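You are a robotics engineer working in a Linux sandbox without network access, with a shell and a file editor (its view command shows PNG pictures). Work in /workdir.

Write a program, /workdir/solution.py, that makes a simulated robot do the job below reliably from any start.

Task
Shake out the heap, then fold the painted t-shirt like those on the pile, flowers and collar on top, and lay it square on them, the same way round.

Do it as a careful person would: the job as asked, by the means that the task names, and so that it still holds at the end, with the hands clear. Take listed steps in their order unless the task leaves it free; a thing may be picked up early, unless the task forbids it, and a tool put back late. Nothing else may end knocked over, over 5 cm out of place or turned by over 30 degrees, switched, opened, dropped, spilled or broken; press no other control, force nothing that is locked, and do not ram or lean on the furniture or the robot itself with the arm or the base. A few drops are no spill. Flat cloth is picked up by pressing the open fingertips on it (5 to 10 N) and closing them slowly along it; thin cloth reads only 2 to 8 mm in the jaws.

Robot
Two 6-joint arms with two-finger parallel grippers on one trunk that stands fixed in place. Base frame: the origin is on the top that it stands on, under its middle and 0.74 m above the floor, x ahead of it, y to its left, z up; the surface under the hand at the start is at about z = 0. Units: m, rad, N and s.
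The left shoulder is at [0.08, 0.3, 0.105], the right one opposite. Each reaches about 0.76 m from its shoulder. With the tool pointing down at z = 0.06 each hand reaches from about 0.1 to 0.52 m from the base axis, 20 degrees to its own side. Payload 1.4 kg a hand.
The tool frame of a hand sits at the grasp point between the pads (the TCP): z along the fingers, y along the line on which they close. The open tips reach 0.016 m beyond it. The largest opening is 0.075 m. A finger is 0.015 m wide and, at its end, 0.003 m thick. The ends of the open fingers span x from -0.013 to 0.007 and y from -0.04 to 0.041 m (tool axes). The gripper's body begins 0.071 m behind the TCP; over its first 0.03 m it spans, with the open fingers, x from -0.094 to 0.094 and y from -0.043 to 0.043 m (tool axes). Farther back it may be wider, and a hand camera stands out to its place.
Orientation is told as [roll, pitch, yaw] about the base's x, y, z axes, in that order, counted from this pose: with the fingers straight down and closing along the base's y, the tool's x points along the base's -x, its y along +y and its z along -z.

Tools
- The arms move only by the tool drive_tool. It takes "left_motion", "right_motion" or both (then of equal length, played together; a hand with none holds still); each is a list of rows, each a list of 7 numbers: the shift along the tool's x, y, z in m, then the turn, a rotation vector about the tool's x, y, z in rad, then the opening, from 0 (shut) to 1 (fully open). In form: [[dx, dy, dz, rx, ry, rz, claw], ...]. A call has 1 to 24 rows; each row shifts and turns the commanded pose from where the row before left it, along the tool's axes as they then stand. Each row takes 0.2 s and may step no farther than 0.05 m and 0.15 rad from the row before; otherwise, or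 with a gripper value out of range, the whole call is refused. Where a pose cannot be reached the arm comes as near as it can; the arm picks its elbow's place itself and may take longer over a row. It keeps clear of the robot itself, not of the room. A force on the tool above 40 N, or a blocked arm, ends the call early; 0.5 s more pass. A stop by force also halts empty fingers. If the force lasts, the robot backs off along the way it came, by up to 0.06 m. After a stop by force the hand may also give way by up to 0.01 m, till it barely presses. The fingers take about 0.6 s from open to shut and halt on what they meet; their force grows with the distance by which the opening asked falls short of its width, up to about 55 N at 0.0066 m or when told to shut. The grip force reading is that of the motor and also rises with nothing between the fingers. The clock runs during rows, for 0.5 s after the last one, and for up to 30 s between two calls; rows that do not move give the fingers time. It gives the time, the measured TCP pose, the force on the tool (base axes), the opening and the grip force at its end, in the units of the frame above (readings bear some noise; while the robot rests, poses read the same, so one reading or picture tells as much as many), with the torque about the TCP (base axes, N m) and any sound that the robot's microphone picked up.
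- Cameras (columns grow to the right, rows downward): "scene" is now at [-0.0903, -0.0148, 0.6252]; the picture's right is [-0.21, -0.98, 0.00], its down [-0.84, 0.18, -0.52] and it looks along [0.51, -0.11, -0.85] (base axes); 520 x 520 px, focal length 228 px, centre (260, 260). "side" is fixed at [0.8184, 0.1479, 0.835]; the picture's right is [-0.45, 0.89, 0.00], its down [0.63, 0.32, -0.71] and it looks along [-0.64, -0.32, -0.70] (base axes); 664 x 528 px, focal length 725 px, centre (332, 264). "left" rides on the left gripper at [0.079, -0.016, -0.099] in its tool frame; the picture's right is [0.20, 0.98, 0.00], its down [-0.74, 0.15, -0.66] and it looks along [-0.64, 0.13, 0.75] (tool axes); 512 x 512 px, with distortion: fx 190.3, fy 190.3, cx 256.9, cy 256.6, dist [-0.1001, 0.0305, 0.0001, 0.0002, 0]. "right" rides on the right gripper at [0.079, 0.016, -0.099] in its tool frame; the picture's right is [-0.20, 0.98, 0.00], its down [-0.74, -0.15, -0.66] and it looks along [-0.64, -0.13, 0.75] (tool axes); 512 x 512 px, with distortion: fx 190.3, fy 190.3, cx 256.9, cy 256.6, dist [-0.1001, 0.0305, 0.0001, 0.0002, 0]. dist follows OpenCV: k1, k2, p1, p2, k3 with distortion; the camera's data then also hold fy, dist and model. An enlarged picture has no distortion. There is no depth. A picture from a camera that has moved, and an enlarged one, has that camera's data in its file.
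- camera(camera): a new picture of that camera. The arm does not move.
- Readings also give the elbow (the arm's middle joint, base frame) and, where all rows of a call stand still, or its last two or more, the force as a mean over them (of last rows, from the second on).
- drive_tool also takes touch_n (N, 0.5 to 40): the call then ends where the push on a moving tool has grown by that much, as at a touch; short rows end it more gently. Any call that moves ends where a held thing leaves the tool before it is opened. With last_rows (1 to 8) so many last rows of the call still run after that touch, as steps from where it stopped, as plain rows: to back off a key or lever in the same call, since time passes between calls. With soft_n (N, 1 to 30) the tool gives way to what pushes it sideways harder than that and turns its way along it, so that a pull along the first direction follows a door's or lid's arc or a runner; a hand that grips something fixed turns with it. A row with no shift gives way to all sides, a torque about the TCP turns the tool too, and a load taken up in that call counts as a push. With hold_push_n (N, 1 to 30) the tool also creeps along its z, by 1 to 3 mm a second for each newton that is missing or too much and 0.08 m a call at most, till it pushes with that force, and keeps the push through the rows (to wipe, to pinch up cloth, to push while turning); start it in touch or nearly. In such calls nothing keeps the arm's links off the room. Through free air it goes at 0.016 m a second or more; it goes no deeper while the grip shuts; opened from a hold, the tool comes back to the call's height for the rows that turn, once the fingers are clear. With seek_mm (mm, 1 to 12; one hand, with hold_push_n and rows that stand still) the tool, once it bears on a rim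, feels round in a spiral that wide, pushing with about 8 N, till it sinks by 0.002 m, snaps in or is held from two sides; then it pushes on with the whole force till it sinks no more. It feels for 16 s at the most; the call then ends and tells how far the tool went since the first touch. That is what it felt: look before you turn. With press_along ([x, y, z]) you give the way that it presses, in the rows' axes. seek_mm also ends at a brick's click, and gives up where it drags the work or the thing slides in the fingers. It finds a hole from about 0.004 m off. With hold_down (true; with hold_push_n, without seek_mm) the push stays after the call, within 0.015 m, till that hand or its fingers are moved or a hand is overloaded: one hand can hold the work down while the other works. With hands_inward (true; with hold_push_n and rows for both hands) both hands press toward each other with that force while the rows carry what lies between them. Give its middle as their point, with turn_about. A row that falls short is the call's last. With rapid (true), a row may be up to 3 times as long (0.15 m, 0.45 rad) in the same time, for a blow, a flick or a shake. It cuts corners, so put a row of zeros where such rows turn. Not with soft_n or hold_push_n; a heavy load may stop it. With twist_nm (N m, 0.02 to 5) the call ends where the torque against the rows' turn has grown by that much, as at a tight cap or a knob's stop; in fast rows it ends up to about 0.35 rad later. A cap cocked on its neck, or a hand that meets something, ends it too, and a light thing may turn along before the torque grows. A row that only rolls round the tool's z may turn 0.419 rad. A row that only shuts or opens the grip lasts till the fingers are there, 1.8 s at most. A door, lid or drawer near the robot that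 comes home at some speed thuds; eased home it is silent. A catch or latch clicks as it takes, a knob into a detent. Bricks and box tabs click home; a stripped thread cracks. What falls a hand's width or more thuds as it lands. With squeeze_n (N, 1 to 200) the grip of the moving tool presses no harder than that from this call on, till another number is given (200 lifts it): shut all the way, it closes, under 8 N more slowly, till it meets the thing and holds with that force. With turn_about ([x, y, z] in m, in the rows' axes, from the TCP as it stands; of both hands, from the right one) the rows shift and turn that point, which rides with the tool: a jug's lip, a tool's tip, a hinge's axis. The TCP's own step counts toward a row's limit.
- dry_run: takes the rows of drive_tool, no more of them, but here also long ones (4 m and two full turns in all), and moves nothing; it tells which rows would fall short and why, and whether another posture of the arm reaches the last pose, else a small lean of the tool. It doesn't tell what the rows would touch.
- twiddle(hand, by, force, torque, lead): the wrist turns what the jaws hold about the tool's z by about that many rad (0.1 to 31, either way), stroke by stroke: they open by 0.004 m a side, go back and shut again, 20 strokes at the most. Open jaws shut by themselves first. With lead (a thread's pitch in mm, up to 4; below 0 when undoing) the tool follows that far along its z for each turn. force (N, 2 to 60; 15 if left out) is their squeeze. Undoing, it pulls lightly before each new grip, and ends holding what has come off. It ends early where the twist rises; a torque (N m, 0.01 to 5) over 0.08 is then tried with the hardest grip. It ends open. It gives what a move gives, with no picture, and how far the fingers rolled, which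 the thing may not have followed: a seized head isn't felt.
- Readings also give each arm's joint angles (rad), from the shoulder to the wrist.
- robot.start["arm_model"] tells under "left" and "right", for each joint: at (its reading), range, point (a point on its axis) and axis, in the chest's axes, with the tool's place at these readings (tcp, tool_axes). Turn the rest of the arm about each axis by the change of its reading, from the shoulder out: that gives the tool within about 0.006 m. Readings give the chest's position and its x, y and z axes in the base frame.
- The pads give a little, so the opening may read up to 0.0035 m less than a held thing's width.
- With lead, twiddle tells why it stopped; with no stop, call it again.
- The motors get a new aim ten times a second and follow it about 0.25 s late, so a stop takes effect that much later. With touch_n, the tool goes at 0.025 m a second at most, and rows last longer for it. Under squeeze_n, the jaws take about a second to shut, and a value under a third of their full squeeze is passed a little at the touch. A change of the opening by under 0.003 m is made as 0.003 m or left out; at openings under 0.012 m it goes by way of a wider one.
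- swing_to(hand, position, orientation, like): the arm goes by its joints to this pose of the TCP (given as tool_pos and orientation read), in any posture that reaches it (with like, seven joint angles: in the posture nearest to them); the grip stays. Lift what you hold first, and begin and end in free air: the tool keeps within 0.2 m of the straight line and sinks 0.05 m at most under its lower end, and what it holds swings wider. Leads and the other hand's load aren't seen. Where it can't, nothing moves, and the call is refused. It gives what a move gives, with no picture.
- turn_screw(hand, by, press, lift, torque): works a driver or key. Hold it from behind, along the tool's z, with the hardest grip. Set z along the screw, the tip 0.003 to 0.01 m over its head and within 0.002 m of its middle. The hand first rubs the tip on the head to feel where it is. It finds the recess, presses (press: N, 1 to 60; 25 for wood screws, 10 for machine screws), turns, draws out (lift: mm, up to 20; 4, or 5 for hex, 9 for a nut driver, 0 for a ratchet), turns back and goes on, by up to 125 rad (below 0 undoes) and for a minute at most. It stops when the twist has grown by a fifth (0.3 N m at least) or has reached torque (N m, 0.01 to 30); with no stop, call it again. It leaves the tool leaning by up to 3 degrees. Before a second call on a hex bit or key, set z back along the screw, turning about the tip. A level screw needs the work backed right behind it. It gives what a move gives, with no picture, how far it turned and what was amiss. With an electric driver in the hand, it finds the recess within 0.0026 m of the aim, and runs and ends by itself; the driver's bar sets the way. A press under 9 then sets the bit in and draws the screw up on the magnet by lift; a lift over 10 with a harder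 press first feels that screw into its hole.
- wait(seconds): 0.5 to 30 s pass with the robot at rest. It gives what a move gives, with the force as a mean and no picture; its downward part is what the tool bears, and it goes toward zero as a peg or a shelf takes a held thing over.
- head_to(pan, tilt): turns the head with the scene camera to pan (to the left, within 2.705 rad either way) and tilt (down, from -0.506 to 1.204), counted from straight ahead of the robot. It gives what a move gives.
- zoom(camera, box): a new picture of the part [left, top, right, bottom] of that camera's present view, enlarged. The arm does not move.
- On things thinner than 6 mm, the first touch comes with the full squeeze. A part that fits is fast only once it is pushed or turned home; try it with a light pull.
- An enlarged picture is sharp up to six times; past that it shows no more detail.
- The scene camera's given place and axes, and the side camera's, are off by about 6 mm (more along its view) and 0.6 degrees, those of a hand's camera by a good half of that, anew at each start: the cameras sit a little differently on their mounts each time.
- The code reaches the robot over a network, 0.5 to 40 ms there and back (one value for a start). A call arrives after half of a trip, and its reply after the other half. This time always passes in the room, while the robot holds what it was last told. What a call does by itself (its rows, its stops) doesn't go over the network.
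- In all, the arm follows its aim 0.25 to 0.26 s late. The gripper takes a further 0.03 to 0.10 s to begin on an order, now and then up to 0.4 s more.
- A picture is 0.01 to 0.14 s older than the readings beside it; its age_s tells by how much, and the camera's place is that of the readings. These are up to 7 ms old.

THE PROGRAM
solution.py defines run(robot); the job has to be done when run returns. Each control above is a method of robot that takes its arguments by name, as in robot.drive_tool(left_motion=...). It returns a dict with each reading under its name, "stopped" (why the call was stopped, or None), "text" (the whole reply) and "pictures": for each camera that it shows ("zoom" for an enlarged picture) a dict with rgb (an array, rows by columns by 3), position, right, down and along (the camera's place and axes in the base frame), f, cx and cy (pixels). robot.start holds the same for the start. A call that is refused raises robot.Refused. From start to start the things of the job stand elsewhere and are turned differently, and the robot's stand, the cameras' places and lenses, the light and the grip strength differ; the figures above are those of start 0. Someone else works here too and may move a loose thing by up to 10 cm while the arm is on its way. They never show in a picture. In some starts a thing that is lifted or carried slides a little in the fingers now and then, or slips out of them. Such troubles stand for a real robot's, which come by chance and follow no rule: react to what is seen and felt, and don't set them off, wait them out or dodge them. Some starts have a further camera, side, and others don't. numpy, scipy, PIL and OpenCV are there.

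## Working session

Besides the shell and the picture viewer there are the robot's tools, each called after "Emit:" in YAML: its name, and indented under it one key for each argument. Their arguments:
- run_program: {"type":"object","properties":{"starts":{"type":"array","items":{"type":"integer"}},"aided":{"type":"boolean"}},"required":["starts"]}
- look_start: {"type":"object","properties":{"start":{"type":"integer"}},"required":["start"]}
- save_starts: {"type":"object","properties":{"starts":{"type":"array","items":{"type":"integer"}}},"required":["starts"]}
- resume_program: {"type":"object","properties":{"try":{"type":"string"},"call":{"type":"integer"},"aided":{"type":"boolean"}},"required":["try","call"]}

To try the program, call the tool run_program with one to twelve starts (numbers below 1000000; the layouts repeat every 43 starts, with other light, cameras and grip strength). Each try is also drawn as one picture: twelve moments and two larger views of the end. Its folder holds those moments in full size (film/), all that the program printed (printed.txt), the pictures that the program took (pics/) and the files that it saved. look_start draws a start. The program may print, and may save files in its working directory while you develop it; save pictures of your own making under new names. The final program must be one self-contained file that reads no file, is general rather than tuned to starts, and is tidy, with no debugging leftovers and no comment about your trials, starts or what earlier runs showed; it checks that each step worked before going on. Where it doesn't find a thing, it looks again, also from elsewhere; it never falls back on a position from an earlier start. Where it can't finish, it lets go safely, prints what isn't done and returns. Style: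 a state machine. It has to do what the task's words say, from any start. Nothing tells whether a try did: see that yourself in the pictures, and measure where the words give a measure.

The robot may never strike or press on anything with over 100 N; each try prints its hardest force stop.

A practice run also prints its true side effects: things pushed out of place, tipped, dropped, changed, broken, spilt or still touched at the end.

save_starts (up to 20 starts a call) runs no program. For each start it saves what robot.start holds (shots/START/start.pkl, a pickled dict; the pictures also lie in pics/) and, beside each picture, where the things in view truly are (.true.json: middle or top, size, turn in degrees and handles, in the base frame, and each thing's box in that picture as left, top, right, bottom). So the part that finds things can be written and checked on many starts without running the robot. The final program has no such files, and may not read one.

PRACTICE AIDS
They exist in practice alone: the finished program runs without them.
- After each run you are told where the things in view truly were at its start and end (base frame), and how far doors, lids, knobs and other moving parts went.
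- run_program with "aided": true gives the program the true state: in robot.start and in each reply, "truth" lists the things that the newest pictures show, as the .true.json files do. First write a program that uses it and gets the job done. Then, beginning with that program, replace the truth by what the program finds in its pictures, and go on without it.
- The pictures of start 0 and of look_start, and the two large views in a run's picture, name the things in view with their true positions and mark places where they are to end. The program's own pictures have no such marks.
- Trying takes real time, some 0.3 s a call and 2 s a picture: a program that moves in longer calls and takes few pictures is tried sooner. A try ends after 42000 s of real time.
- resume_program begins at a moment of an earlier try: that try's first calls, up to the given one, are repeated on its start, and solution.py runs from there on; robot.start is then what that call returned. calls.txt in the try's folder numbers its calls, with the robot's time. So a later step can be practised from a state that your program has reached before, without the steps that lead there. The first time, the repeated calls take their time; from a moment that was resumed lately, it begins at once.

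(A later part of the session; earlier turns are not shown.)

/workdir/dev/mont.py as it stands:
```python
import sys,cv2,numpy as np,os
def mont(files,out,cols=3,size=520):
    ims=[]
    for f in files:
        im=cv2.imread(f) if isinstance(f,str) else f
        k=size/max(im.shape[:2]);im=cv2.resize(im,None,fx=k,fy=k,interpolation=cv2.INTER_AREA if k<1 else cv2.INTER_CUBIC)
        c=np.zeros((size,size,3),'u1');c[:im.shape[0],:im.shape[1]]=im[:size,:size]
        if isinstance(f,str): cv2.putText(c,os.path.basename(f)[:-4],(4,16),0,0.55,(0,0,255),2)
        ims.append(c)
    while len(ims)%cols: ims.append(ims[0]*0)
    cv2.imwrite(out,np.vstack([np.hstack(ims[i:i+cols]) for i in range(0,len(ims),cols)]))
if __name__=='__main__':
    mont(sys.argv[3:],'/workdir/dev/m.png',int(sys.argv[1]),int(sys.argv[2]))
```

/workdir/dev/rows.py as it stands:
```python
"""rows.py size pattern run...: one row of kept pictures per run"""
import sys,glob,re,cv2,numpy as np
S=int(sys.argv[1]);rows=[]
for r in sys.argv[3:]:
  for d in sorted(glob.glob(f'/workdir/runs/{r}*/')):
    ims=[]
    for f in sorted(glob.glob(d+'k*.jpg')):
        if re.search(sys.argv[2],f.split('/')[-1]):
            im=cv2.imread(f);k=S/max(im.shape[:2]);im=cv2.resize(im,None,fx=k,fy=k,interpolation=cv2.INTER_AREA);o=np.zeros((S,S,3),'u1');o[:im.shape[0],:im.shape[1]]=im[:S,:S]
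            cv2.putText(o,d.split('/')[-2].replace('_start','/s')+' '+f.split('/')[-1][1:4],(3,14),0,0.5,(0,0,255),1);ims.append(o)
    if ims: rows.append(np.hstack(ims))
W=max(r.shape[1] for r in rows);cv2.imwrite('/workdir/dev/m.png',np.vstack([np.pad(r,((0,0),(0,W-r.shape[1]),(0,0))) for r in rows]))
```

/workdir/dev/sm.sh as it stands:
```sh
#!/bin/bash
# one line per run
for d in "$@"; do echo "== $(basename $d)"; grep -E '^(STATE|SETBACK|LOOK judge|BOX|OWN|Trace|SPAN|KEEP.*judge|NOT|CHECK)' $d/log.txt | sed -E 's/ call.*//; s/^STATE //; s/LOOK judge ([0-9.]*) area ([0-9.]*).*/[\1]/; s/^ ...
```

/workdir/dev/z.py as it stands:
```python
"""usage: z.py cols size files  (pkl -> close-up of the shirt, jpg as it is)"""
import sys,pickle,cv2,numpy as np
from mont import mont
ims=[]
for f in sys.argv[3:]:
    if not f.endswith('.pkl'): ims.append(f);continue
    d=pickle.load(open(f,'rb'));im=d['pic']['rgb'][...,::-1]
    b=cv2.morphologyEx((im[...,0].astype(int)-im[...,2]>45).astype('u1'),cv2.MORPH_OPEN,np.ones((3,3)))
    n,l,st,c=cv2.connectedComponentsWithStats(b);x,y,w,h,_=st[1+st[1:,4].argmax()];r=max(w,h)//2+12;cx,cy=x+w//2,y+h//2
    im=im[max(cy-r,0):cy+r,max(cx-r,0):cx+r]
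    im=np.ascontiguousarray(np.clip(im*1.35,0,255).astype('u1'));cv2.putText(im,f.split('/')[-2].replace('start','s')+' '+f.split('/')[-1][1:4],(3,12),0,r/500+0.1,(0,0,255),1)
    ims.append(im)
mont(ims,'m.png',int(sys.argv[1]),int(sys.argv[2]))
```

Emit:
run_program:
  starts: [0,2,3,4,10,11,12,14,18,19,21,23]
  aided: true

```text
start 0: the program ran to its end; ended at 425 s after 255 calls; force stops 0; side effects: none; picture: runs/089_start0/film.png
truly, at the start (base frame, m): painted t-shirt middle [0.298, -0.049, 0.028], its own corners (two of the hem, then the upper outer ends) [[0.298, 0.017, 0.002], [0.222, -0.035, 0.002], [0.205, -0.071, 0.001], [0.365, 0.016, 0.001]], the middle of its top edge [0.305, -0.15, 0.002], 20% lying open; folded blue t-shirt middle [0.589, -0.306, 0.031], turned 146.0 degrees; folded blue t-shirt middle [0.591, -0.314, 0.01], turned 143.0 degrees
truly, at the end (base frame, m): painted t-shirt middle [0.255, -0.079, 0.017], its own corners (two of the hem, then the upper outer ends) [[0.364, -0.104, 0.014], [0.33, -0.248, 0.012], [0.311, -0.265, 0.009], [0.175, 0.181, 0.006]], the middle of its top edge [0.307, -0.015, 0.003], 33% lying open; folded blue t-shirt middle [0.596, -0.301, 0.031], turned 147.0 degrees; folded blue t-shirt middle [0.594, -0.313, 0.01], turned 144.0 degrees

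start 2: the program ran to its end; ended at 219 s after 134 calls; force stops 0; side effects: none; picture: runs/089_start2/film.png
truly, at the start (base frame, m): painted t-shirt middle [0.194, 0.111, 0.028], its own corners (two of the hem, then the upper outer ends) [[0.149, 0.063, 0.002], [0.24, 0.049, 0.002], [0.278, 0.064, 0.001], [0.101, 0.109, 0.001]], the middle of its top edge [0.258, 0.19, 0.002], 20% lying open; folded blue t-shirt middle [0.542, 0.139, 0.031], turned 162.0 degrees; folded blue t-shirt middle [0.546, 0.131, 0.01], turned 159.0 degrees; pink painted ornament middle [0.412, -0.405, 0.56], turned -110.0 degrees
truly, at the end (base frame, m): painted t-shirt middle [0.342, -0.194, 0.014], its own corners (two of the hem, then the upper outer ends) [[0.416, -0.217, 0.01], [0.362, -0.26, 0.004], [0.328, -0.264, 0.021], [0.44, -0.16, 0.014]], the middle of its top edge [0.412, -0.287, 0.002], 29% lying open; folded blue t-shirt middle [0.546, 0.131, 0.01], turned 159.0 degrees; folded blue t-shirt middle [0.542, 0.139, 0.031], turned 162.0 degrees

start 3: the program ran to its end; ended at 426 s after 236 calls; force stops 0; side effects: none; picture: runs/089_start3/film.png
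truly, at the start (base frame, m): painted t-shirt middle [0.213, 0.117, 0.028], its own corners (two of the hem, then the upper outer ends) [[0.278, 0.118, 0.002], [0.225, 0.193, 0.002], [0.188, 0.21, 0.001], [0.279, 0.051, 0.001]], the middle of its top edge [0.111, 0.108, 0.002], 20% lying open; folded blue t-shirt middle [0.558, 0.186, 0.031], turned 147.0 degrees; folded blue t-shirt middle [0.56, 0.178, 0.01], turned 145.0 degrees
truly, at the end (base frame, m): painted t-shirt middle [0.283, -0.065, 0.006], its own corners (two of the hem, then the upper outer ends) [[0.366, -0.03, 0.014], [0.363, -0.326, 0.02], [0.507, -0.036, 0.006], [0.132, 0.097, 0.016]], the middle of its top edge [0.288, 0.106, 0.002], 64% lying open; folded blue t-shirt middle [0.558, 0.186, 0.031], turned 147.0 degrees; folded blue t-shirt middle [0.56, 0.178, 0.01], turned 145.0 degrees

start 4: the program ran to its end; ended at 421 s after 230 calls; force stops 0; side effects: none; picture: runs/089_start4/film.png
truly, at the start (base frame, m): painted t-shirt middle [0.218, 0.122, 0.027], its own corners (two of the hem, then the upper outer ends) [[0.226, 0.129, 0.001], [0.169, 0.117, 0.001], [0.13, 0.109, 0.002], [0.308, 0.14, 0.001]], the middle of its top edge [0.12, 0.166, 0.003], 24% lying open; folded blue t-shirt middle [0.537, 0.2, 0.031], turned -168.0 degrees; folded blue t-shirt middle [0.544, 0.196, 0.01], turned -170.0 degrees
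truly, at the end (base frame, m): painted t-shirt middle [0.423, -0.134, 0.009], its own corners (two of the hem, then the upper outer ends) [[0.375, -0.065, 0.016], [0.238, -0.215, 0.019], [0.349, 0.096, 0.006], [0.54, -0.311, 0.01]], the middle of its top edge [0.557, -0.057, 0.011], 56% lying open; folded blue t-shirt middle [0.537, 0.2, 0.031], turned -168.0 degrees; folded blue t-shirt middle [0.544, 0.196, 0.01], turned -170.0 degrees

start 10: the program ran to its end; ended at 217 s after 158 calls; force stops 0; side effects: none; picture: runs/089_start10/film.png
truly, at the start (base frame, m): painted t-shirt middle [0.201, 0.135, 0.027], its own corners (two of the hem, then the upper outer ends) [[0.196, 0.144, 0.001], [0.196, 0.086, 0.001], [0.195, 0.046, 0.002], [0.203, 0.227, 0.001]], the middle of its top edge [0.138, 0.048, 0.003], 24% lying open; folded blue t-shirt middle [0.519, 0.132, 0.031], turned -150.0 degrees; folded blue t-shirt middle [0.527, 0.13, 0.01], turned -153.0 degrees
truly, at the end (base frame, m): painted t-shirt middle [0.372, -0.177, 0.01], its own corners (two of the hem, then the upper outer ends) [[0.583, -0.308, 0.005], [0.392, -0.079, 0.007], [0.196, -0.144, 0.037], [0.538, -0.061, 0.004]], the middle of its top edge [0.277, -0.067, 0.002], 46% lying open; folded blue t-shirt middle [0.519, 0.132, 0.031], turned -150.0 degrees; folded blue t-shirt middle [0.527, 0.13, 0.01], turned -153.0 degrees

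start 11: the program ran to its end; ended at 459 s after 235 calls; force stops 0; side effects: none; picture: runs/089_start11/film.png
truly, at the start (base frame, m): painted t-shirt middle [0.187, 0.146, 0.027], its own corners (two of the hem, then the upper outer ends) [[0.182, 0.136, 0.001], [0.231, 0.168, 0.001], [0.266, 0.188, 0.002], [0.108, 0.098, 0.001]], the middle of its top edge [0.294, 0.139, 0.003], 24% lying open; folded blue t-shirt middle [0.38, 0.403, 0.031], turned -131.0 degrees; folded blue t-shirt middle [0.388, 0.404, 0.01], turned -134.0 degrees
truly, at the end (base frame, m): painted t-shirt middle [0.291, 0.018, 0.005], its own corners (two of the hem, then the upper outer ends) [[0.484, -0.136, 0.005], [0.231, -0.238, 0.002], [0.146, 0.098, 0.001], [0.49, 0.175, 0.005]], the middle of its top edge [0.23, 0.192, 0.002], 87% lying open; folded blue t-shirt middle [0.379, 0.404, 0.031], turned -131.0 degrees; folded blue t-shirt middle [0.388, 0.405, 0.01], turned -134.0 degrees

start 12: the program ran to its end; ended at 410 s after 243 calls; force stops 0; side effects: none; picture: runs/089_start12/film.png
truly, at the start (base frame, m): painted t-shirt middle [0.212, 0.122, 0.028], its own corners (two of the hem, then the upper outer ends) [[0.268, 0.156, 0.002], [0.185, 0.195, 0.002], [0.145, 0.192, 0.001], [0.302, 0.098, 0.001]], the middle of its top edge [0.128, 0.065, 0.002], 20% lying open; folded blue t-shirt middle [0.568, 0.194, 0.031], turned -147.0 degrees; folded blue t-shirt middle [0.577, 0.192, 0.01], turned -149.0 degrees
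truly, at the end (base frame, m): painted t-shirt middle [0.301, -0.074, 0.009], its own corners (two of the hem, then the upper outer ends) [[0.306, 0.006, 0.002], [0.09, 0.06, 0.002], [0.393, 0.141, 0.004], [0.402, -0.286, 0.01]], the middle of its top edge [0.456, -0.115, 0.002], 62% lying open; folded blue t-shirt middle [0.568, 0.194, 0.031], turned -147.0 degrees; folded blue t-shirt middle [0.577, 0.192, 0.01], turned -149.0 degrees

start 14: the program ran to its end; ended at 419 s after 234 calls; force stops 0; side effects: none; picture: runs/089_start14/film.png
truly, at the start (base frame, m): painted t-shirt middle [0.213, 0.116, 0.028], its own corners (two of the hem, then the upper outer ends) [[0.278, 0.108, 0.002], [0.235, 0.189, 0.002], [0.201, 0.211, 0.001], [0.269, 0.042, 0.001]], the middle of its top edge [0.111, 0.12, 0.002], 20% lying open; folded blue t-shirt middle [0.561, 0.135, 0.031], turned -172.0 degrees; folded blue t-shirt middle [0.568, 0.13, 0.01], turned -174.0 degrees
truly, at the end (base frame, m): painted t-shirt middle [0.558, 0.154, 0.056], its own corners (two of the hem, then the upper outer ends) [[0.625, 0.082, 0.053], [0.561, 0.07, 0.051], [0.546, 0.109, 0.06], [0.629, 0.178, 0.068]], the middle of its top edge [0.592, 0.049, 0.043], 28% lying open; folded blue t-shirt middle [0.561, 0.135, 0.031], turned -172.0 degrees; folded blue t-shirt middle [0.568, 0.13, 0.01], turned -174.0 degrees

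start 18: the program ran to its end; ended at 474 s after 247 calls; force stops 0; side effects: none; picture: runs/089_start18/film.png
truly, at the start (base frame, m): painted t-shirt middle [0.246, -0.032, 0.027], its own corners (two of the hem, then the upper outer ends) [[0.24, -0.04, 0.001], [0.294, -0.017, 0.001], [0.331, -0.002, 0.002], [0.162, -0.066, 0.001]], the middle of its top edge [0.351, -0.055, 0.003], 24% lying open; folded blue t-shirt middle [0.604, -0.247, 0.031], turned 135.0 degrees; folded blue t-shirt middle [0.605, -0.255, 0.01], turned 133.0 degrees
truly, at the end (base frame, m): painted t-shirt middle [0.282, -0.02, 0.005], its own corners (two of the hem, then the upper outer ends) [[0.477, -0.201, 0.002], [0.282, -0.252, 0.016], [0.192, 0.079, 0.006], [0.469, 0.151, 0.001]], the middle of its top edge [0.209, 0.164, 0.002], 80% lying open; folded blue t-shirt middle [0.604, -0.247, 0.031], turned 135.0 degrees; folded blue t-shirt middle [0.605, -0.255, 0.01], turned 133.0 degrees

start 19: the program ran to its end; ended at 420 s after 239 calls; force stops 0; side effects: none; picture: runs/089_start19/film.png
truly, at the start (base frame, m): painted t-shirt middle [0.286, -0.058, 0.028], its own corners (two of the hem, then the upper outer ends) [[0.221, -0.058, 0.002], [0.272, -0.134, 0.002], [0.308, -0.152, 0.001], [0.222, 0.009, 0.001]], the middle of its top edge [0.388, -0.052, 0.002], 20% lying open; folded blue t-shirt middle [0.511, -0.262, 0.031], turned 145.0 degrees; folded blue t-shirt middle [0.513, -0.27, 0.01], turned 142.0 degrees
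truly, at the end (base frame, m): painted t-shirt middle [0.261, -0.034, 0.007], its own corners (two of the hem, then the upper outer ends) [[0.339, -0.28, 0.002], [0.369, -0.011, 0.012], [0.067, 0.171, 0.011], [0.472, -0.086, 0.006]], the middle of its top edge [0.312, 0.118, 0.004], 63% lying open; folded blue t-shirt middle [0.535, -0.283, 0.031], turned 158.0 degrees; folded blue t-shirt middle [0.531, -0.28, 0.01], turned 150.0 degrees

start 21: the program ran to its end; ended at 514 s after 277 calls; force stops 0; side effects: none; picture: runs/089_start21/film.png
truly, at the start (base frame, m): painted t-shirt middle [0.194, 0.111, 0.028], its own corners (two of the hem, then the upper outer ends) [[0.147, 0.065, 0.002], [0.237, 0.048, 0.002], [0.276, 0.061, 0.001], [0.1, 0.112, 0.001]], the middle of its top edge [0.26, 0.188, 0.002], 20% lying open; folded blue t-shirt middle [0.613, 0.212, 0.031], turned -176.0 degrees; folded blue t-shirt middle [0.619, 0.207, 0.01], turned -178.0 degrees
truly, at the end (base frame, m): painted t-shirt middle [0.321, 0.067, 0.017], its own corners (two of the hem, then the upper outer ends) [[0.386, 0.181, 0.004], [0.309, 0.145, 0.011], [0.302, 0.016, 0.005], [0.46, 0.121, 0.013]], the middle of its top edge [0.368, 0.065, 0.002], 32% lying open; folded blue t-shirt middle [0.617, 0.212, 0.031], turned -176.0 degrees; folded blue t-shirt middle [0.623, 0.207, 0.01], turned -178.0 degrees; teal painted ornament middle [0.522, -0.405, 0.59], turned 180.0 degrees

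start 23: the program ran to its end; ended at 424 s after 238 calls; force stops 0; side effects: none; picture: runs/089_start23/film.png
truly, at the start (base frame, m): painted t-shirt middle [0.247, -0.033, 0.027], its own corners (two of the hem, then the upper outer ends) [[0.241, -0.042, 0.001], [0.293, -0.014, 0.001], [0.329, 0.003, 0.002], [0.165, -0.074, 0.001]], the middle of its top edge [0.353, -0.048, 0.003], 24% lying open; folded blue t-shirt middle [0.534, -0.173, 0.031], turned 129.0 degrees; folded blue t-shirt middle [0.533, -0.181, 0.01], turned 127.0 degrees
truly, at the end (base frame, m): painted t-shirt middle [0.286, 0.041, 0.009], its own corners (two of the hem, then the upper outer ends) [[0.234, 0.167, 0.01], [0.397, 0.252, -0.012], [0.365, 0.014, 0.001], [0.232, -0.13, 0.022]], the middle of its top edge [0.332, -0.102, 0.002], 65% lying open; folded blue t-shirt middle [0.534, -0.174, 0.031], turned 130.0 degrees; folded blue t-shirt middle [0.533, -0.181, 0.01], turned 127.0 degrees
```

```bash
cd /workdir/dev && ./sm.sh ../runs/089_start*; grep -h STATE ../runs/089_start14/log.txt | tail -30
```

```text
== 089_start0
survey [] k1@77 take_corner shake_out lay_across sp0.439 [10.6] k3@100 take_corner shake_out lay_across sp0.5 [1.9] k5@122 spread sp0.387 [3.2] k6@134 spread sp0.4 [1.7] k7@147 fold_side [5.1] k8@156 BOX [ 0.283 -0.008] 16.0 [0.193 0.426 0.952 0.002] fold_half [] k10@166 BOX [ 0.332 -0.173] -162.0 [0.199 0.23  0.929 0.003] stack inspect OWN corners [[-77, -113, 54], [109, -94, 43], [119, 81, 42], [-85, 99, 54]] neck [7, 103, 43] hem,cuffs [[-40, 52, 50], [41, 77, 49], [79, 37, 60], [-58, 38, 55]] top 0.082 est [-2, 10, 0] CHECK off [ 33. -10. -19.   5.] bulge [15.  5. 10.  3.] [ 1.7  0.7  0.9 -0.2  0.7  0.4] REDO take_off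 shake_out lay_across sp0.484 [6.0] k15@211 spread rehang take_corner shake_out lay_across sp0.441 [13.1] k17@233 take_corner shake_out lay_across sp0.471 [] k19@255 
== 089_start10
survey [] k1@69 take_corner shake_out lay_across sp0.42 [12.8] k3@91 take_corner shake_out lay_across sp0.416 [8.4] k5@113 take_corner shake_out lay_across sp0.477 SETBACK a hand fell short recover SETBACK a hand fell short recover SETBACK a hand fell short recover SETBACK a hand fell short recover SETBACK a hand fell short recover SETBACK a hand fell short recover SETBACK a hand fell short recover SETBACK a hand fell short 
== 089_start11
survey [] k1@74 take_corner shake_out lay_across sp0.462 [4.3] k3@97 spread rehang lay_across sp0.5 [3.5] k4@111 spread sp0.371 [6.1] k5@124 spread rehang take_corner shake_out lay_across sp0.491 [7.2] k7@146 spread rehang take_corner shake_out lay_across sp0.5 [3.3] k9@168 spread rehang SETBACK a hand holds no cloth recover [3.8] k10@175 spread rehang SETBACK a hand holds no cloth recover [4.0] k11@182 spread rehang SETBACK a hand holds no cloth recover [4.2] k12@189 spread sp0.388 [13.9] k13@202 take_corner shake_out lay_across sp0.466 [6.0] k15@224 spread sp0.393 [4.6] k16@235 
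== 089_start12
survey [] k1@73 take_corner shake_out lay_across sp0.425 [2.8] k3@96 spread sp0.4 [4.0] k4@109 fold_side [6.0] k5@118 BOX [0.277 0.049] 29.0 [0.185 0.423 0.912 0.002] fold_half [] k7@129 BOX [ 0.372 -0.114] -129.0 [0.17  0.198 0.922 0.014] take_corner shake_out SETBACK the shirt's tail is out of reach recover [] k10@142 take_corner shake_out SETBACK the shirt's tail is out of reach recover [] k12@154 take_corner shake_out lay_across sp0.472 [4.9] k14@177 spread rehang take_corner shake_out lay_across sp0.486 [16.3] k16@199 take_corner shake_out lay_across sp0.488 [5.5] k18@221 spread rehang take_corner shake_out lay_across sp0.491 [3.1] k20@243 
== 089_start14
survey [] k1@69 take_corner shake_out lay_across sp0.478 [8.6] k3@91 take_corner shake_out lay_across sp0.419 [9.7] k5@113 take_corner shake_out lay_across sp0.447 [13.8] k7@135 take_corner shake_out lay_across sp0.426 [4.6] k9@158 spread rehang lay_across sp0.5 [5.4] k10@172 spread sp0.397 [1.6] k11@185 fold_side [5.4] k12@194 BOX [0.282 0.055] 30.0 [0.188 0.423 0.946 0.001] fold_half [] k14@204 BOX [ 0.377 -0.105] -145.0 [0.194 0.236 0.86  0.007] stack inspect OWN corners [[-85, -122, 53], [99, -112, 51], [86, 99, 60], [-101, 65, 56]] neck [-19, 89, 43] hem,cuffs [[-56, 61, 53], [9, 64, 51], [18, 24, 60], [-73, -33, 68]] top 0.086 est [-12, -7, 0] CHECK off [ 26. -13.  -7.  -3.] bulge [47.  7.  8.  5.] [ 1.3  0.9  3.  -0.5  0.9  0.2] REDO take_off SETBACK a hand holds no cloth recover [] k18@234 
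== 089_start18
survey [] k1@77 take_corner shake_out lay_across sp0.4 [8.7] k3@99 take_corner shake_out lay_across sp0.5 [1.7] k5@121 spread sp0.419 [2.9] k6@133 spread sp0.4 [1.4] k7@146 fold_side [5.8] k8@155 BOX [ 0.263 -0.048] 13.0 [0.185 0.425 0.956 0.002] fold_half [] k10@166 BOX [ 0.29  -0.219] -154.0 [0.191 0.204 0.938 0.012] take_corner shake_out lay_across sp0.33 [11.0] k13@188 take_corner shake_out lay_across sp0.5 [1.7] k15@211 spread sp0.397 [4.9] k16@222 spread sp0.4 [1.2] k17@234 spread sp0.4 [1.3] k18@247 
== 089_start19
survey [] k1@77 take_corner shake_out SETBACK the shirt's tail is out of reach recover [] k3@89 take_corner shake_out lay_across sp0.5 [3.1] k5@112 spread rehang lay_across sp0.5 [4.4] k6@126 spread sp0.406 [2.0] k7@139 spread sp0.396 [1.4] k8@152 fold_side [5.4] k9@161 BOX [ 0.28  -0.011] 17.0 [0.187 0.427 0.951 0.002] fold_half [] k11@172 BOX [ 0.324 -0.167] -162.0 [0.189 0.219 0.92  0.019] stack inspect OWN corners [[-83, -102, 59], [97, -136, 60], [148, 32, 33], [-34, 91, 67]] neck [65, 72, 44] hem,cuffs [[4, 34, 64], [77, 57, 47], [92, -15, 53], [-77, 30, 57]] top 0.079 est [14, -10, 0] CHECK off [ 27. -16.  -0.  -6.] bulge [ 8.  7. 20.  3.] [ 1.4  1.2  1.2 -0.   0.7  0.7] REDO take_off shake_out lay_across sp0.476 [3.6] k16@217 spread rehang take_corner shake_out lay_across sp0.5 [2.1] k18@239 
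== 089_start2
survey [] k1@81 take_corner shake_out lay_across sp0.472 [4.7] k3@103 spread sp0.393 [1.9] k4@116 fold_side [5.2] k5@125 BOX [ 0.271 -0.024] 23.0 [0.188 0.424 0.958 0.002] fold_half SETBACK the arms have no clear way recover SETBACK the arms have no clear way recover SETBACK the arms have no clear way recover SETBACK the arms have no clear way recover SETBACK the arms have no clear way recover SETBACK the arms have no clear way recover SETBACK the arms have no clear way recover SETBACK the arms have no clear way 
== 089_start21
survey [] k1@77 take_corner shake_out lay_across sp0.261 [13.0] k3@97 take_corner shake_out lay_across sp0.439 [8.2] k5@119 spread rehang lay_across sp0.415 [9.6] k6@134 spread rehang take_corner shake_out lay_across sp0.485 [3.1] k8@156 spread rehang lay_across sp0.5 [3.9] k9@170 spread sp0.4 [5.9] k10@182 spread sp0.42 [1.4] k11@196 spread sp0.415 [1.9] k12@209 spread sp0.419 [1.9] k13@223 fold_side [5.7] k14@232 BOX [0.303 0.02 ] 20.0 [0.192 0.427 0.914 0.013] fold_half [] k16@243 BOX [ 0.365 -0.147] -153.0 [0.178 0.207 0.944 0.01 ] stack inspect OWN corners [[82, -120, 55], [136, 43, 39], [-54, 84, 61], [-88, -107, 55]] neck [51, 75, 54] hem,cuffs [[-2, 60, 50], [63, 70, 48], [74, 3, 67], [-67, 30, 60]] top 0.087 est [-8, -6, 0] CHECK off [ 37. -24. -22.  -8.] bulge [24. 14. 10. 10.] [ 1.9  1.5  1.5 -0.1  0.8  1.2] REDO take_off shake_out SETBACK the shirt's tail is out of reach recover [] k21@277 
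== 089_start23
survey [] k1@77 take_corner shake_out lay_across sp0.464 [3.1] k3@99 spread rehang lay_across sp0.5 [3.4] k4@113 spread sp0.386 [1.6] k5@125 spread sp0.366 [1.7] k6@138 fold_side [5.0] k7@147 BOX [0.265 0.003] 6.0 [0.187 0.42  0.951 0.002] fold_half [] k9@157 BOX [ 0.28  -0.146] -182.0 [0.196 0.192 0.944 0.019] take_corner shake_out lay_across sp0.347 [9.4] k12@179 take_corner shake_out lay_across sp0.5 SETBACK stopped in row 6 (right hand): the arm was blocked (forearm on something outside); the commanded pose is now the measured one recover [3.7] k14@202 spread rehang take_corner shake_out lay_across sp0.5 SETBACK stopped in row 6 (right hand): the arm was blocked (upper arm on something outside); the commanded pose is now the measured one recover [4.5] k16@225 spread sp0.163 [5.9] k17@238 
== 089_start3
survey [] k1@73 take_corner shake_out lay_across sp0.465 [9.4] k3@95 take_corner shake_out lay_across sp0.484 [1.7] k5@117 spread rehang SETBACK a hand fell short recover [1.7] k6@122 spread rehang SETBACK a hand fell short recover [1.7] k7@126 spread rehang SETBACK a hand fell short recover [1.7] k8@130 spread take_corner shake_out lay_across sp0.5 [3.5] k10@152 spread sp0.38 [1.7] k11@165 fold_side [5.5] k12@174 BOX [0.297 0.025] 21.0 [0.182 0.423 0.942 0.002] fold_half [] k14@185 BOX [ 0.365 -0.152] -154.0 [0.183 0.205 0.917 0.004] stack SETBACK there is no way onto the pile recover [] k16@187 BOX [ 0.365 -0.152] -154.0 [0.184 0.205 0.918 0.004] stack SETBACK there is no way onto the pile recover [] k18@189 BOX [ 0.365 -0.152] -154.0 [0.184 0.205 0.918 0.004] stack SETBACK there is no way onto the pile recover [] k20@191 BOX [ 0.365 -0.152] -154.0 [0.184 0.206 0.918 0.004] take_corner shake_out lay_across sp0.283 [13.3] k23@212 take_corner shake_out lay_across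 sp0.5 [2.3] k25@234 
== 089_start4
survey [] k1@73 take_corner shake_out lay_across sp0.322 [12.8] k3@94 take_corner shake_out lay_across sp0.5 [3.5] k5@116 spread sp0.335 [6.2] k6@127 spread sp0.414 [7.8] k7@140 spread rehang take_corner shake_out lay_across sp0.499 [9.5] k9@163 take_corner shake_out lay_across sp0.5 [2.3] k11@185 spread rehang take_corner shake_out lay_across sp0.5 [3.5] k13@207 spread rehang take_corner shake_out lay_across sp0.48 [10.3] k15@230 
STATE shake_out call 73 t 82.6 wall 233
STATE lay_across call 81 t 103.6 wall 653
STATE judge call 89 t 117.6 wall 903
STATE take_corner call 91 t 119.8 wall 905
STATE shake_out call 95 t 128.3 wall 1053
STATE lay_across call 103 t 144.3 wall 1375
STATE judge call 111 t 157.4 wall 1637
STATE take_corner call 113 t 159.3 wall 1640
STATE shake_out call 117 t 168.3 wall 1771
STATE lay_across call 125 t 186.8 wall 2170
STATE judge call 133 t 204.0 wall 2490
STATE take_corner call 135 t 205.9 wall 2492
STATE shake_out call 139 t 214.5 wall 2550
STATE lay_across call 148 t 236.4 wall 2793
STATE judge call 156 t 249.8 wall 2954
STATE spread call 158 t 252.0 wall 2957
STATE rehang call 158 t 252.0 wall 2957
STATE lay_across call 162 t 260.1 wall 3011
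STATE judge call 170 t 272.4 wall 3145
STATE spread call 172 t 274.1 wall 3148
STATE judge call 183 t 313.3 wall 3415
STATE fold_side call 185 t 315.0 wall 3417
STATE judge call 192 t 340.7 wall 3666
STATE fold_half call 195 t 343.9 wall 3670
STATE judge call 202 t 363.2 wall 3948
STATE stack call 205 t 365.7 wall 3959
STATE inspect call 214 t 396.9 wall 4358
STATE take_off call 227 t 406.7 wall 4369
STATE recover call 231 t 415.3 wall 4375
STATE judge call 232 t 417.1 wall 4376
```

```bash
cd /workdir/dev && python3 rows.py 190 'judge' 089_start0 089_start2_ 089_start2/ 089_start3 089_start4 089_start10 089_start11 2>&1; ls -d ../runs/089*
```

```text
../runs/089_start0
../runs/089_start10
../runs/089_start11
../runs/089_start12
../runs/089_start14
../runs/089_start18
../runs/089_start19
../runs/089_start2
../runs/089_start21
../runs/089_start23
../runs/089_start3
../runs/089_start4
```

```bash
cd /workdir/dev && R=../runs/089_start; python3 z.py 6 300 ${R}0/k009_top.jpg ${R}0/k011_top.jpg ${R}0/k012_inspect.jpg ${R}14/k013_top.jpg ${R}14/k015_top.jpg ${R}14/k016_inspect.jpg ${R}19/k010_top.jpg ${R}19/k012_top.jpg ${R}19/k013_inspect.jpg ${R}21/k015_top.jpg ${R}21/k017_top.jpg ${R}21/k018_inspect.jpg ${R}12/k006_top.jpg ${R}12/k008_top.jpg ${R}18/k009_top.jpg ${R}18/k011_top.jpg ${R}23/k008_top.jpg ${R}23/k010_top.jpg ${R}3/k013_top.jpg ${R}3/k015_top.jpg ${R}0/k013_relief.jpg ${R}14/k017_relief.jpg ${R}19/k014_relief.jpg ${R}21/k019_relief.jpg
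```

```text
(no output)
```

View /workdir/dev/m.png

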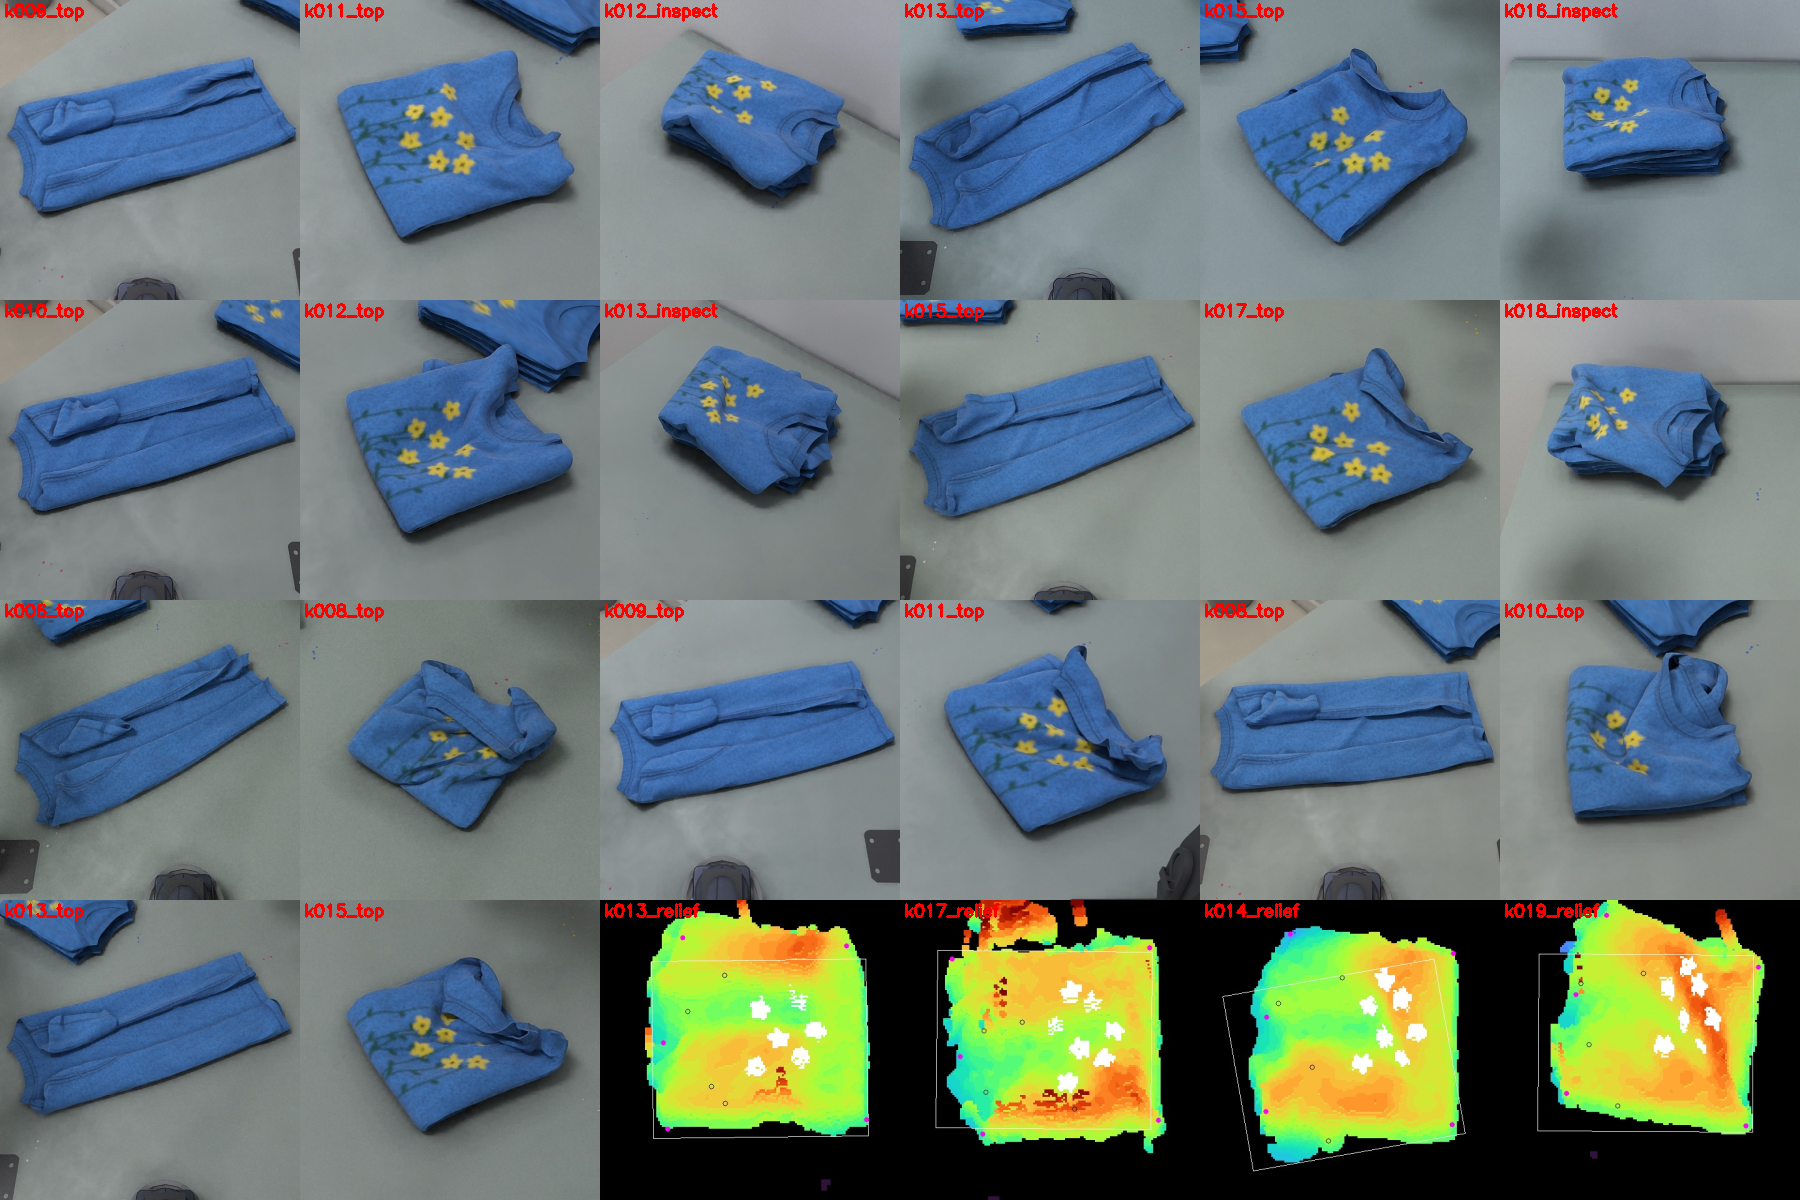

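```bash
cd /workdir/runs && for d in 07[0-9]* 08[0-8]*; do echo $d $(stat -c %y $d/solution.py | cut -c6-19) $(stat -c %y $d/calls.txt | cut -c12-19) $(grep -c . $d/calls.txt) $(grep STATE $d/log.txt | sed -n '1p;$p' | cut -c7-60 | tr '\n' '|'); done; cat ../dev/r.py ../dev/film.py; python3 -c "import mujoco" ; python3 -c "import numba"; which gcc g++ cc
```

```text
070_start17 01-02 05:24:38 00:00:00 204 judge call 192 t 0 wall 2|inspect call 203 t 325.4 wall 192|
071_start8 01-02 05:30:39 00:00:00 133 judge call 122 t 0 wall 2|inspect call 132 t 198.1 wall 231|
072_start13 01-02 05:40:06 00:00:00 159
073_start13 01-02 05:40:56 00:00:00 172
074_start17 01-02 05:46:51 00:00:00 212
075_start17 01-02 05:47:39 00:00:00 225
076_start8 01-02 05:52:17 00:00:00 142
077_start8 01-02 05:52:54 00:00:00 154
078_start8 01-02 06:01:45 00:00:00 149 judge call 107 t 140.8 wall 13|inspect call 137 t 207.7 wall 469|
079_start13 01-02 06:18:19 00:00:00 167 judge call 124 t 191.2 wall 13|inspect call 155 t 265.1 wall 670|
080_start17 01-02 06:42:56 00:00:00 220 judge call 177 t 262.6 wall 12|inspect call 208 t 336.0 wall 605|
081_start1 01-02 07:17:32 00:00:00 247 judge call 204 t 336.3 wall 10|inspect call 235 t 413.8 wall 486|
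082_start5 01-02 07:51:59 00:00:00 197 judge call 177 t 300.7 wall 12|judge call 195 t 339.6 wall 226|
083_start8 01-02 21:11:44 00:00:00 149 judge call 107 t 140.7 wall 11|inspect call 137 t 206.8 wall 474|
084_start13 01-02 21:27:38 00:00:00 166 judge call 124 t 191.3 wall 13|inspect call 154 t 263.4 wall 740|
085_start17 01-02 21:57:16 00:00:00 219 judge call 177 t 262.7 wall 13|inspect call 207 t 330.6 wall 530|
086_start1 01-02 22:36:19 00:00:00 247 judge call 204 t 336.8 wall 13|inspect call 235 t 415.8 wall 765|
087_start5 01-02 23:17:27 00:00:00 197 judge call 177 t 300.6 wall 12|judge call 195 t 338.7 wall 284|
088_start11 01-03 00:37:36 00:00:00 211 survey call 2 t 1.3 wall 9|judge call 209 t 355.3 wall 3782|
088_start16 01-03 00:37:37 00:00:00 206 survey call 2 t 1.1 wall 8|judge call 203 t 323.7 wall 3385|
088_start18 01-03 00:37:36 00:00:00 211 survey call 2 t 1.1 wall 7|judge call 209 t 312.5 wall 3827|
088_start2 01-03 00:37:36 00:00:00 207 survey call 2 t 1.1 wall 9|judge call 205 t 330.4 wall 3597|
088_start23 01-03 00:37:36 00:00:00 229 survey call 2 t 1.2 wall 6|judge call 227 t 324.4 wall 3730|
088_start9 01-03 00:37:37 00:00:00 219 survey call 2 t 1.4 wall 8|judge call 217 t 364.8 wall 2899|
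V={88:('084_start13','k002_judge'),89:('086_start1','k002_judge'),90:('087_start5','k002_judge'),91:('085_start17','k002_judge'),92:('083_start8','k002_judge')}.get(RUN)
class X(Dev):
    def judge(s):
        o=super().judge()
        if s.folds>2: keep('top',s.eye.view(s.sight.middle,0.24 if s.folds<3 else 0.17).picture['rgb'])
        return o if o!=s.shake_out else None
def run(robot):
    job=X.resumed(Spy(robot),*V[:2]);job.regauge()
    drive(job,job.judge,7)
def film(s,name='film',r=0.13):
    p=np.mean([s.arms.pose(h)[0] for h in HANDS],0);p[2]=p[2]/2
    pts=np.array([p+[x,y,z] for x in(-r,r) for y in(-r,r) for z in(-0.02,0.06)])
    keep(name,s.eye.close_up(pts)['rgb'])
    if 'side' in FIRST:
        px=project(FIRST['side'],pts);h=np.ptp(px,axis=0).max()/2;m=np.clip((px.min(0)+px.max(0))/2,h,[664-h,528-h])
        keep(name+'s',s.robot.zoom(camera='side',box=[float(v) for v in (*(m-h),*(m+h))])['pictures']['zoom']['rgb'])
try: FIRST=pickle.load(open(f'/workdir/shots/{START}/start.pkl','rb'))['pictures']
except Exception: FIRST={}Traceback (most recent call last):
  File "<string>", line 1, in <module>
    import numba
ModuleNotFoundError: No module named 'numba'
which: no gcc in (/usr/local/sbin:/usr/local/bin:/usr/sbin:/usr/bin:/sbin:/bin)
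which: no g++ in (/usr/local/sbin:/usr/local/bin:/usr/sbin:/usr/bin:/sbin:/bin)
which: no cc in (/usr/local/sbin:/usr/local/bin:/usr/sbin:/usr/bin:/sbin:/bin)
```

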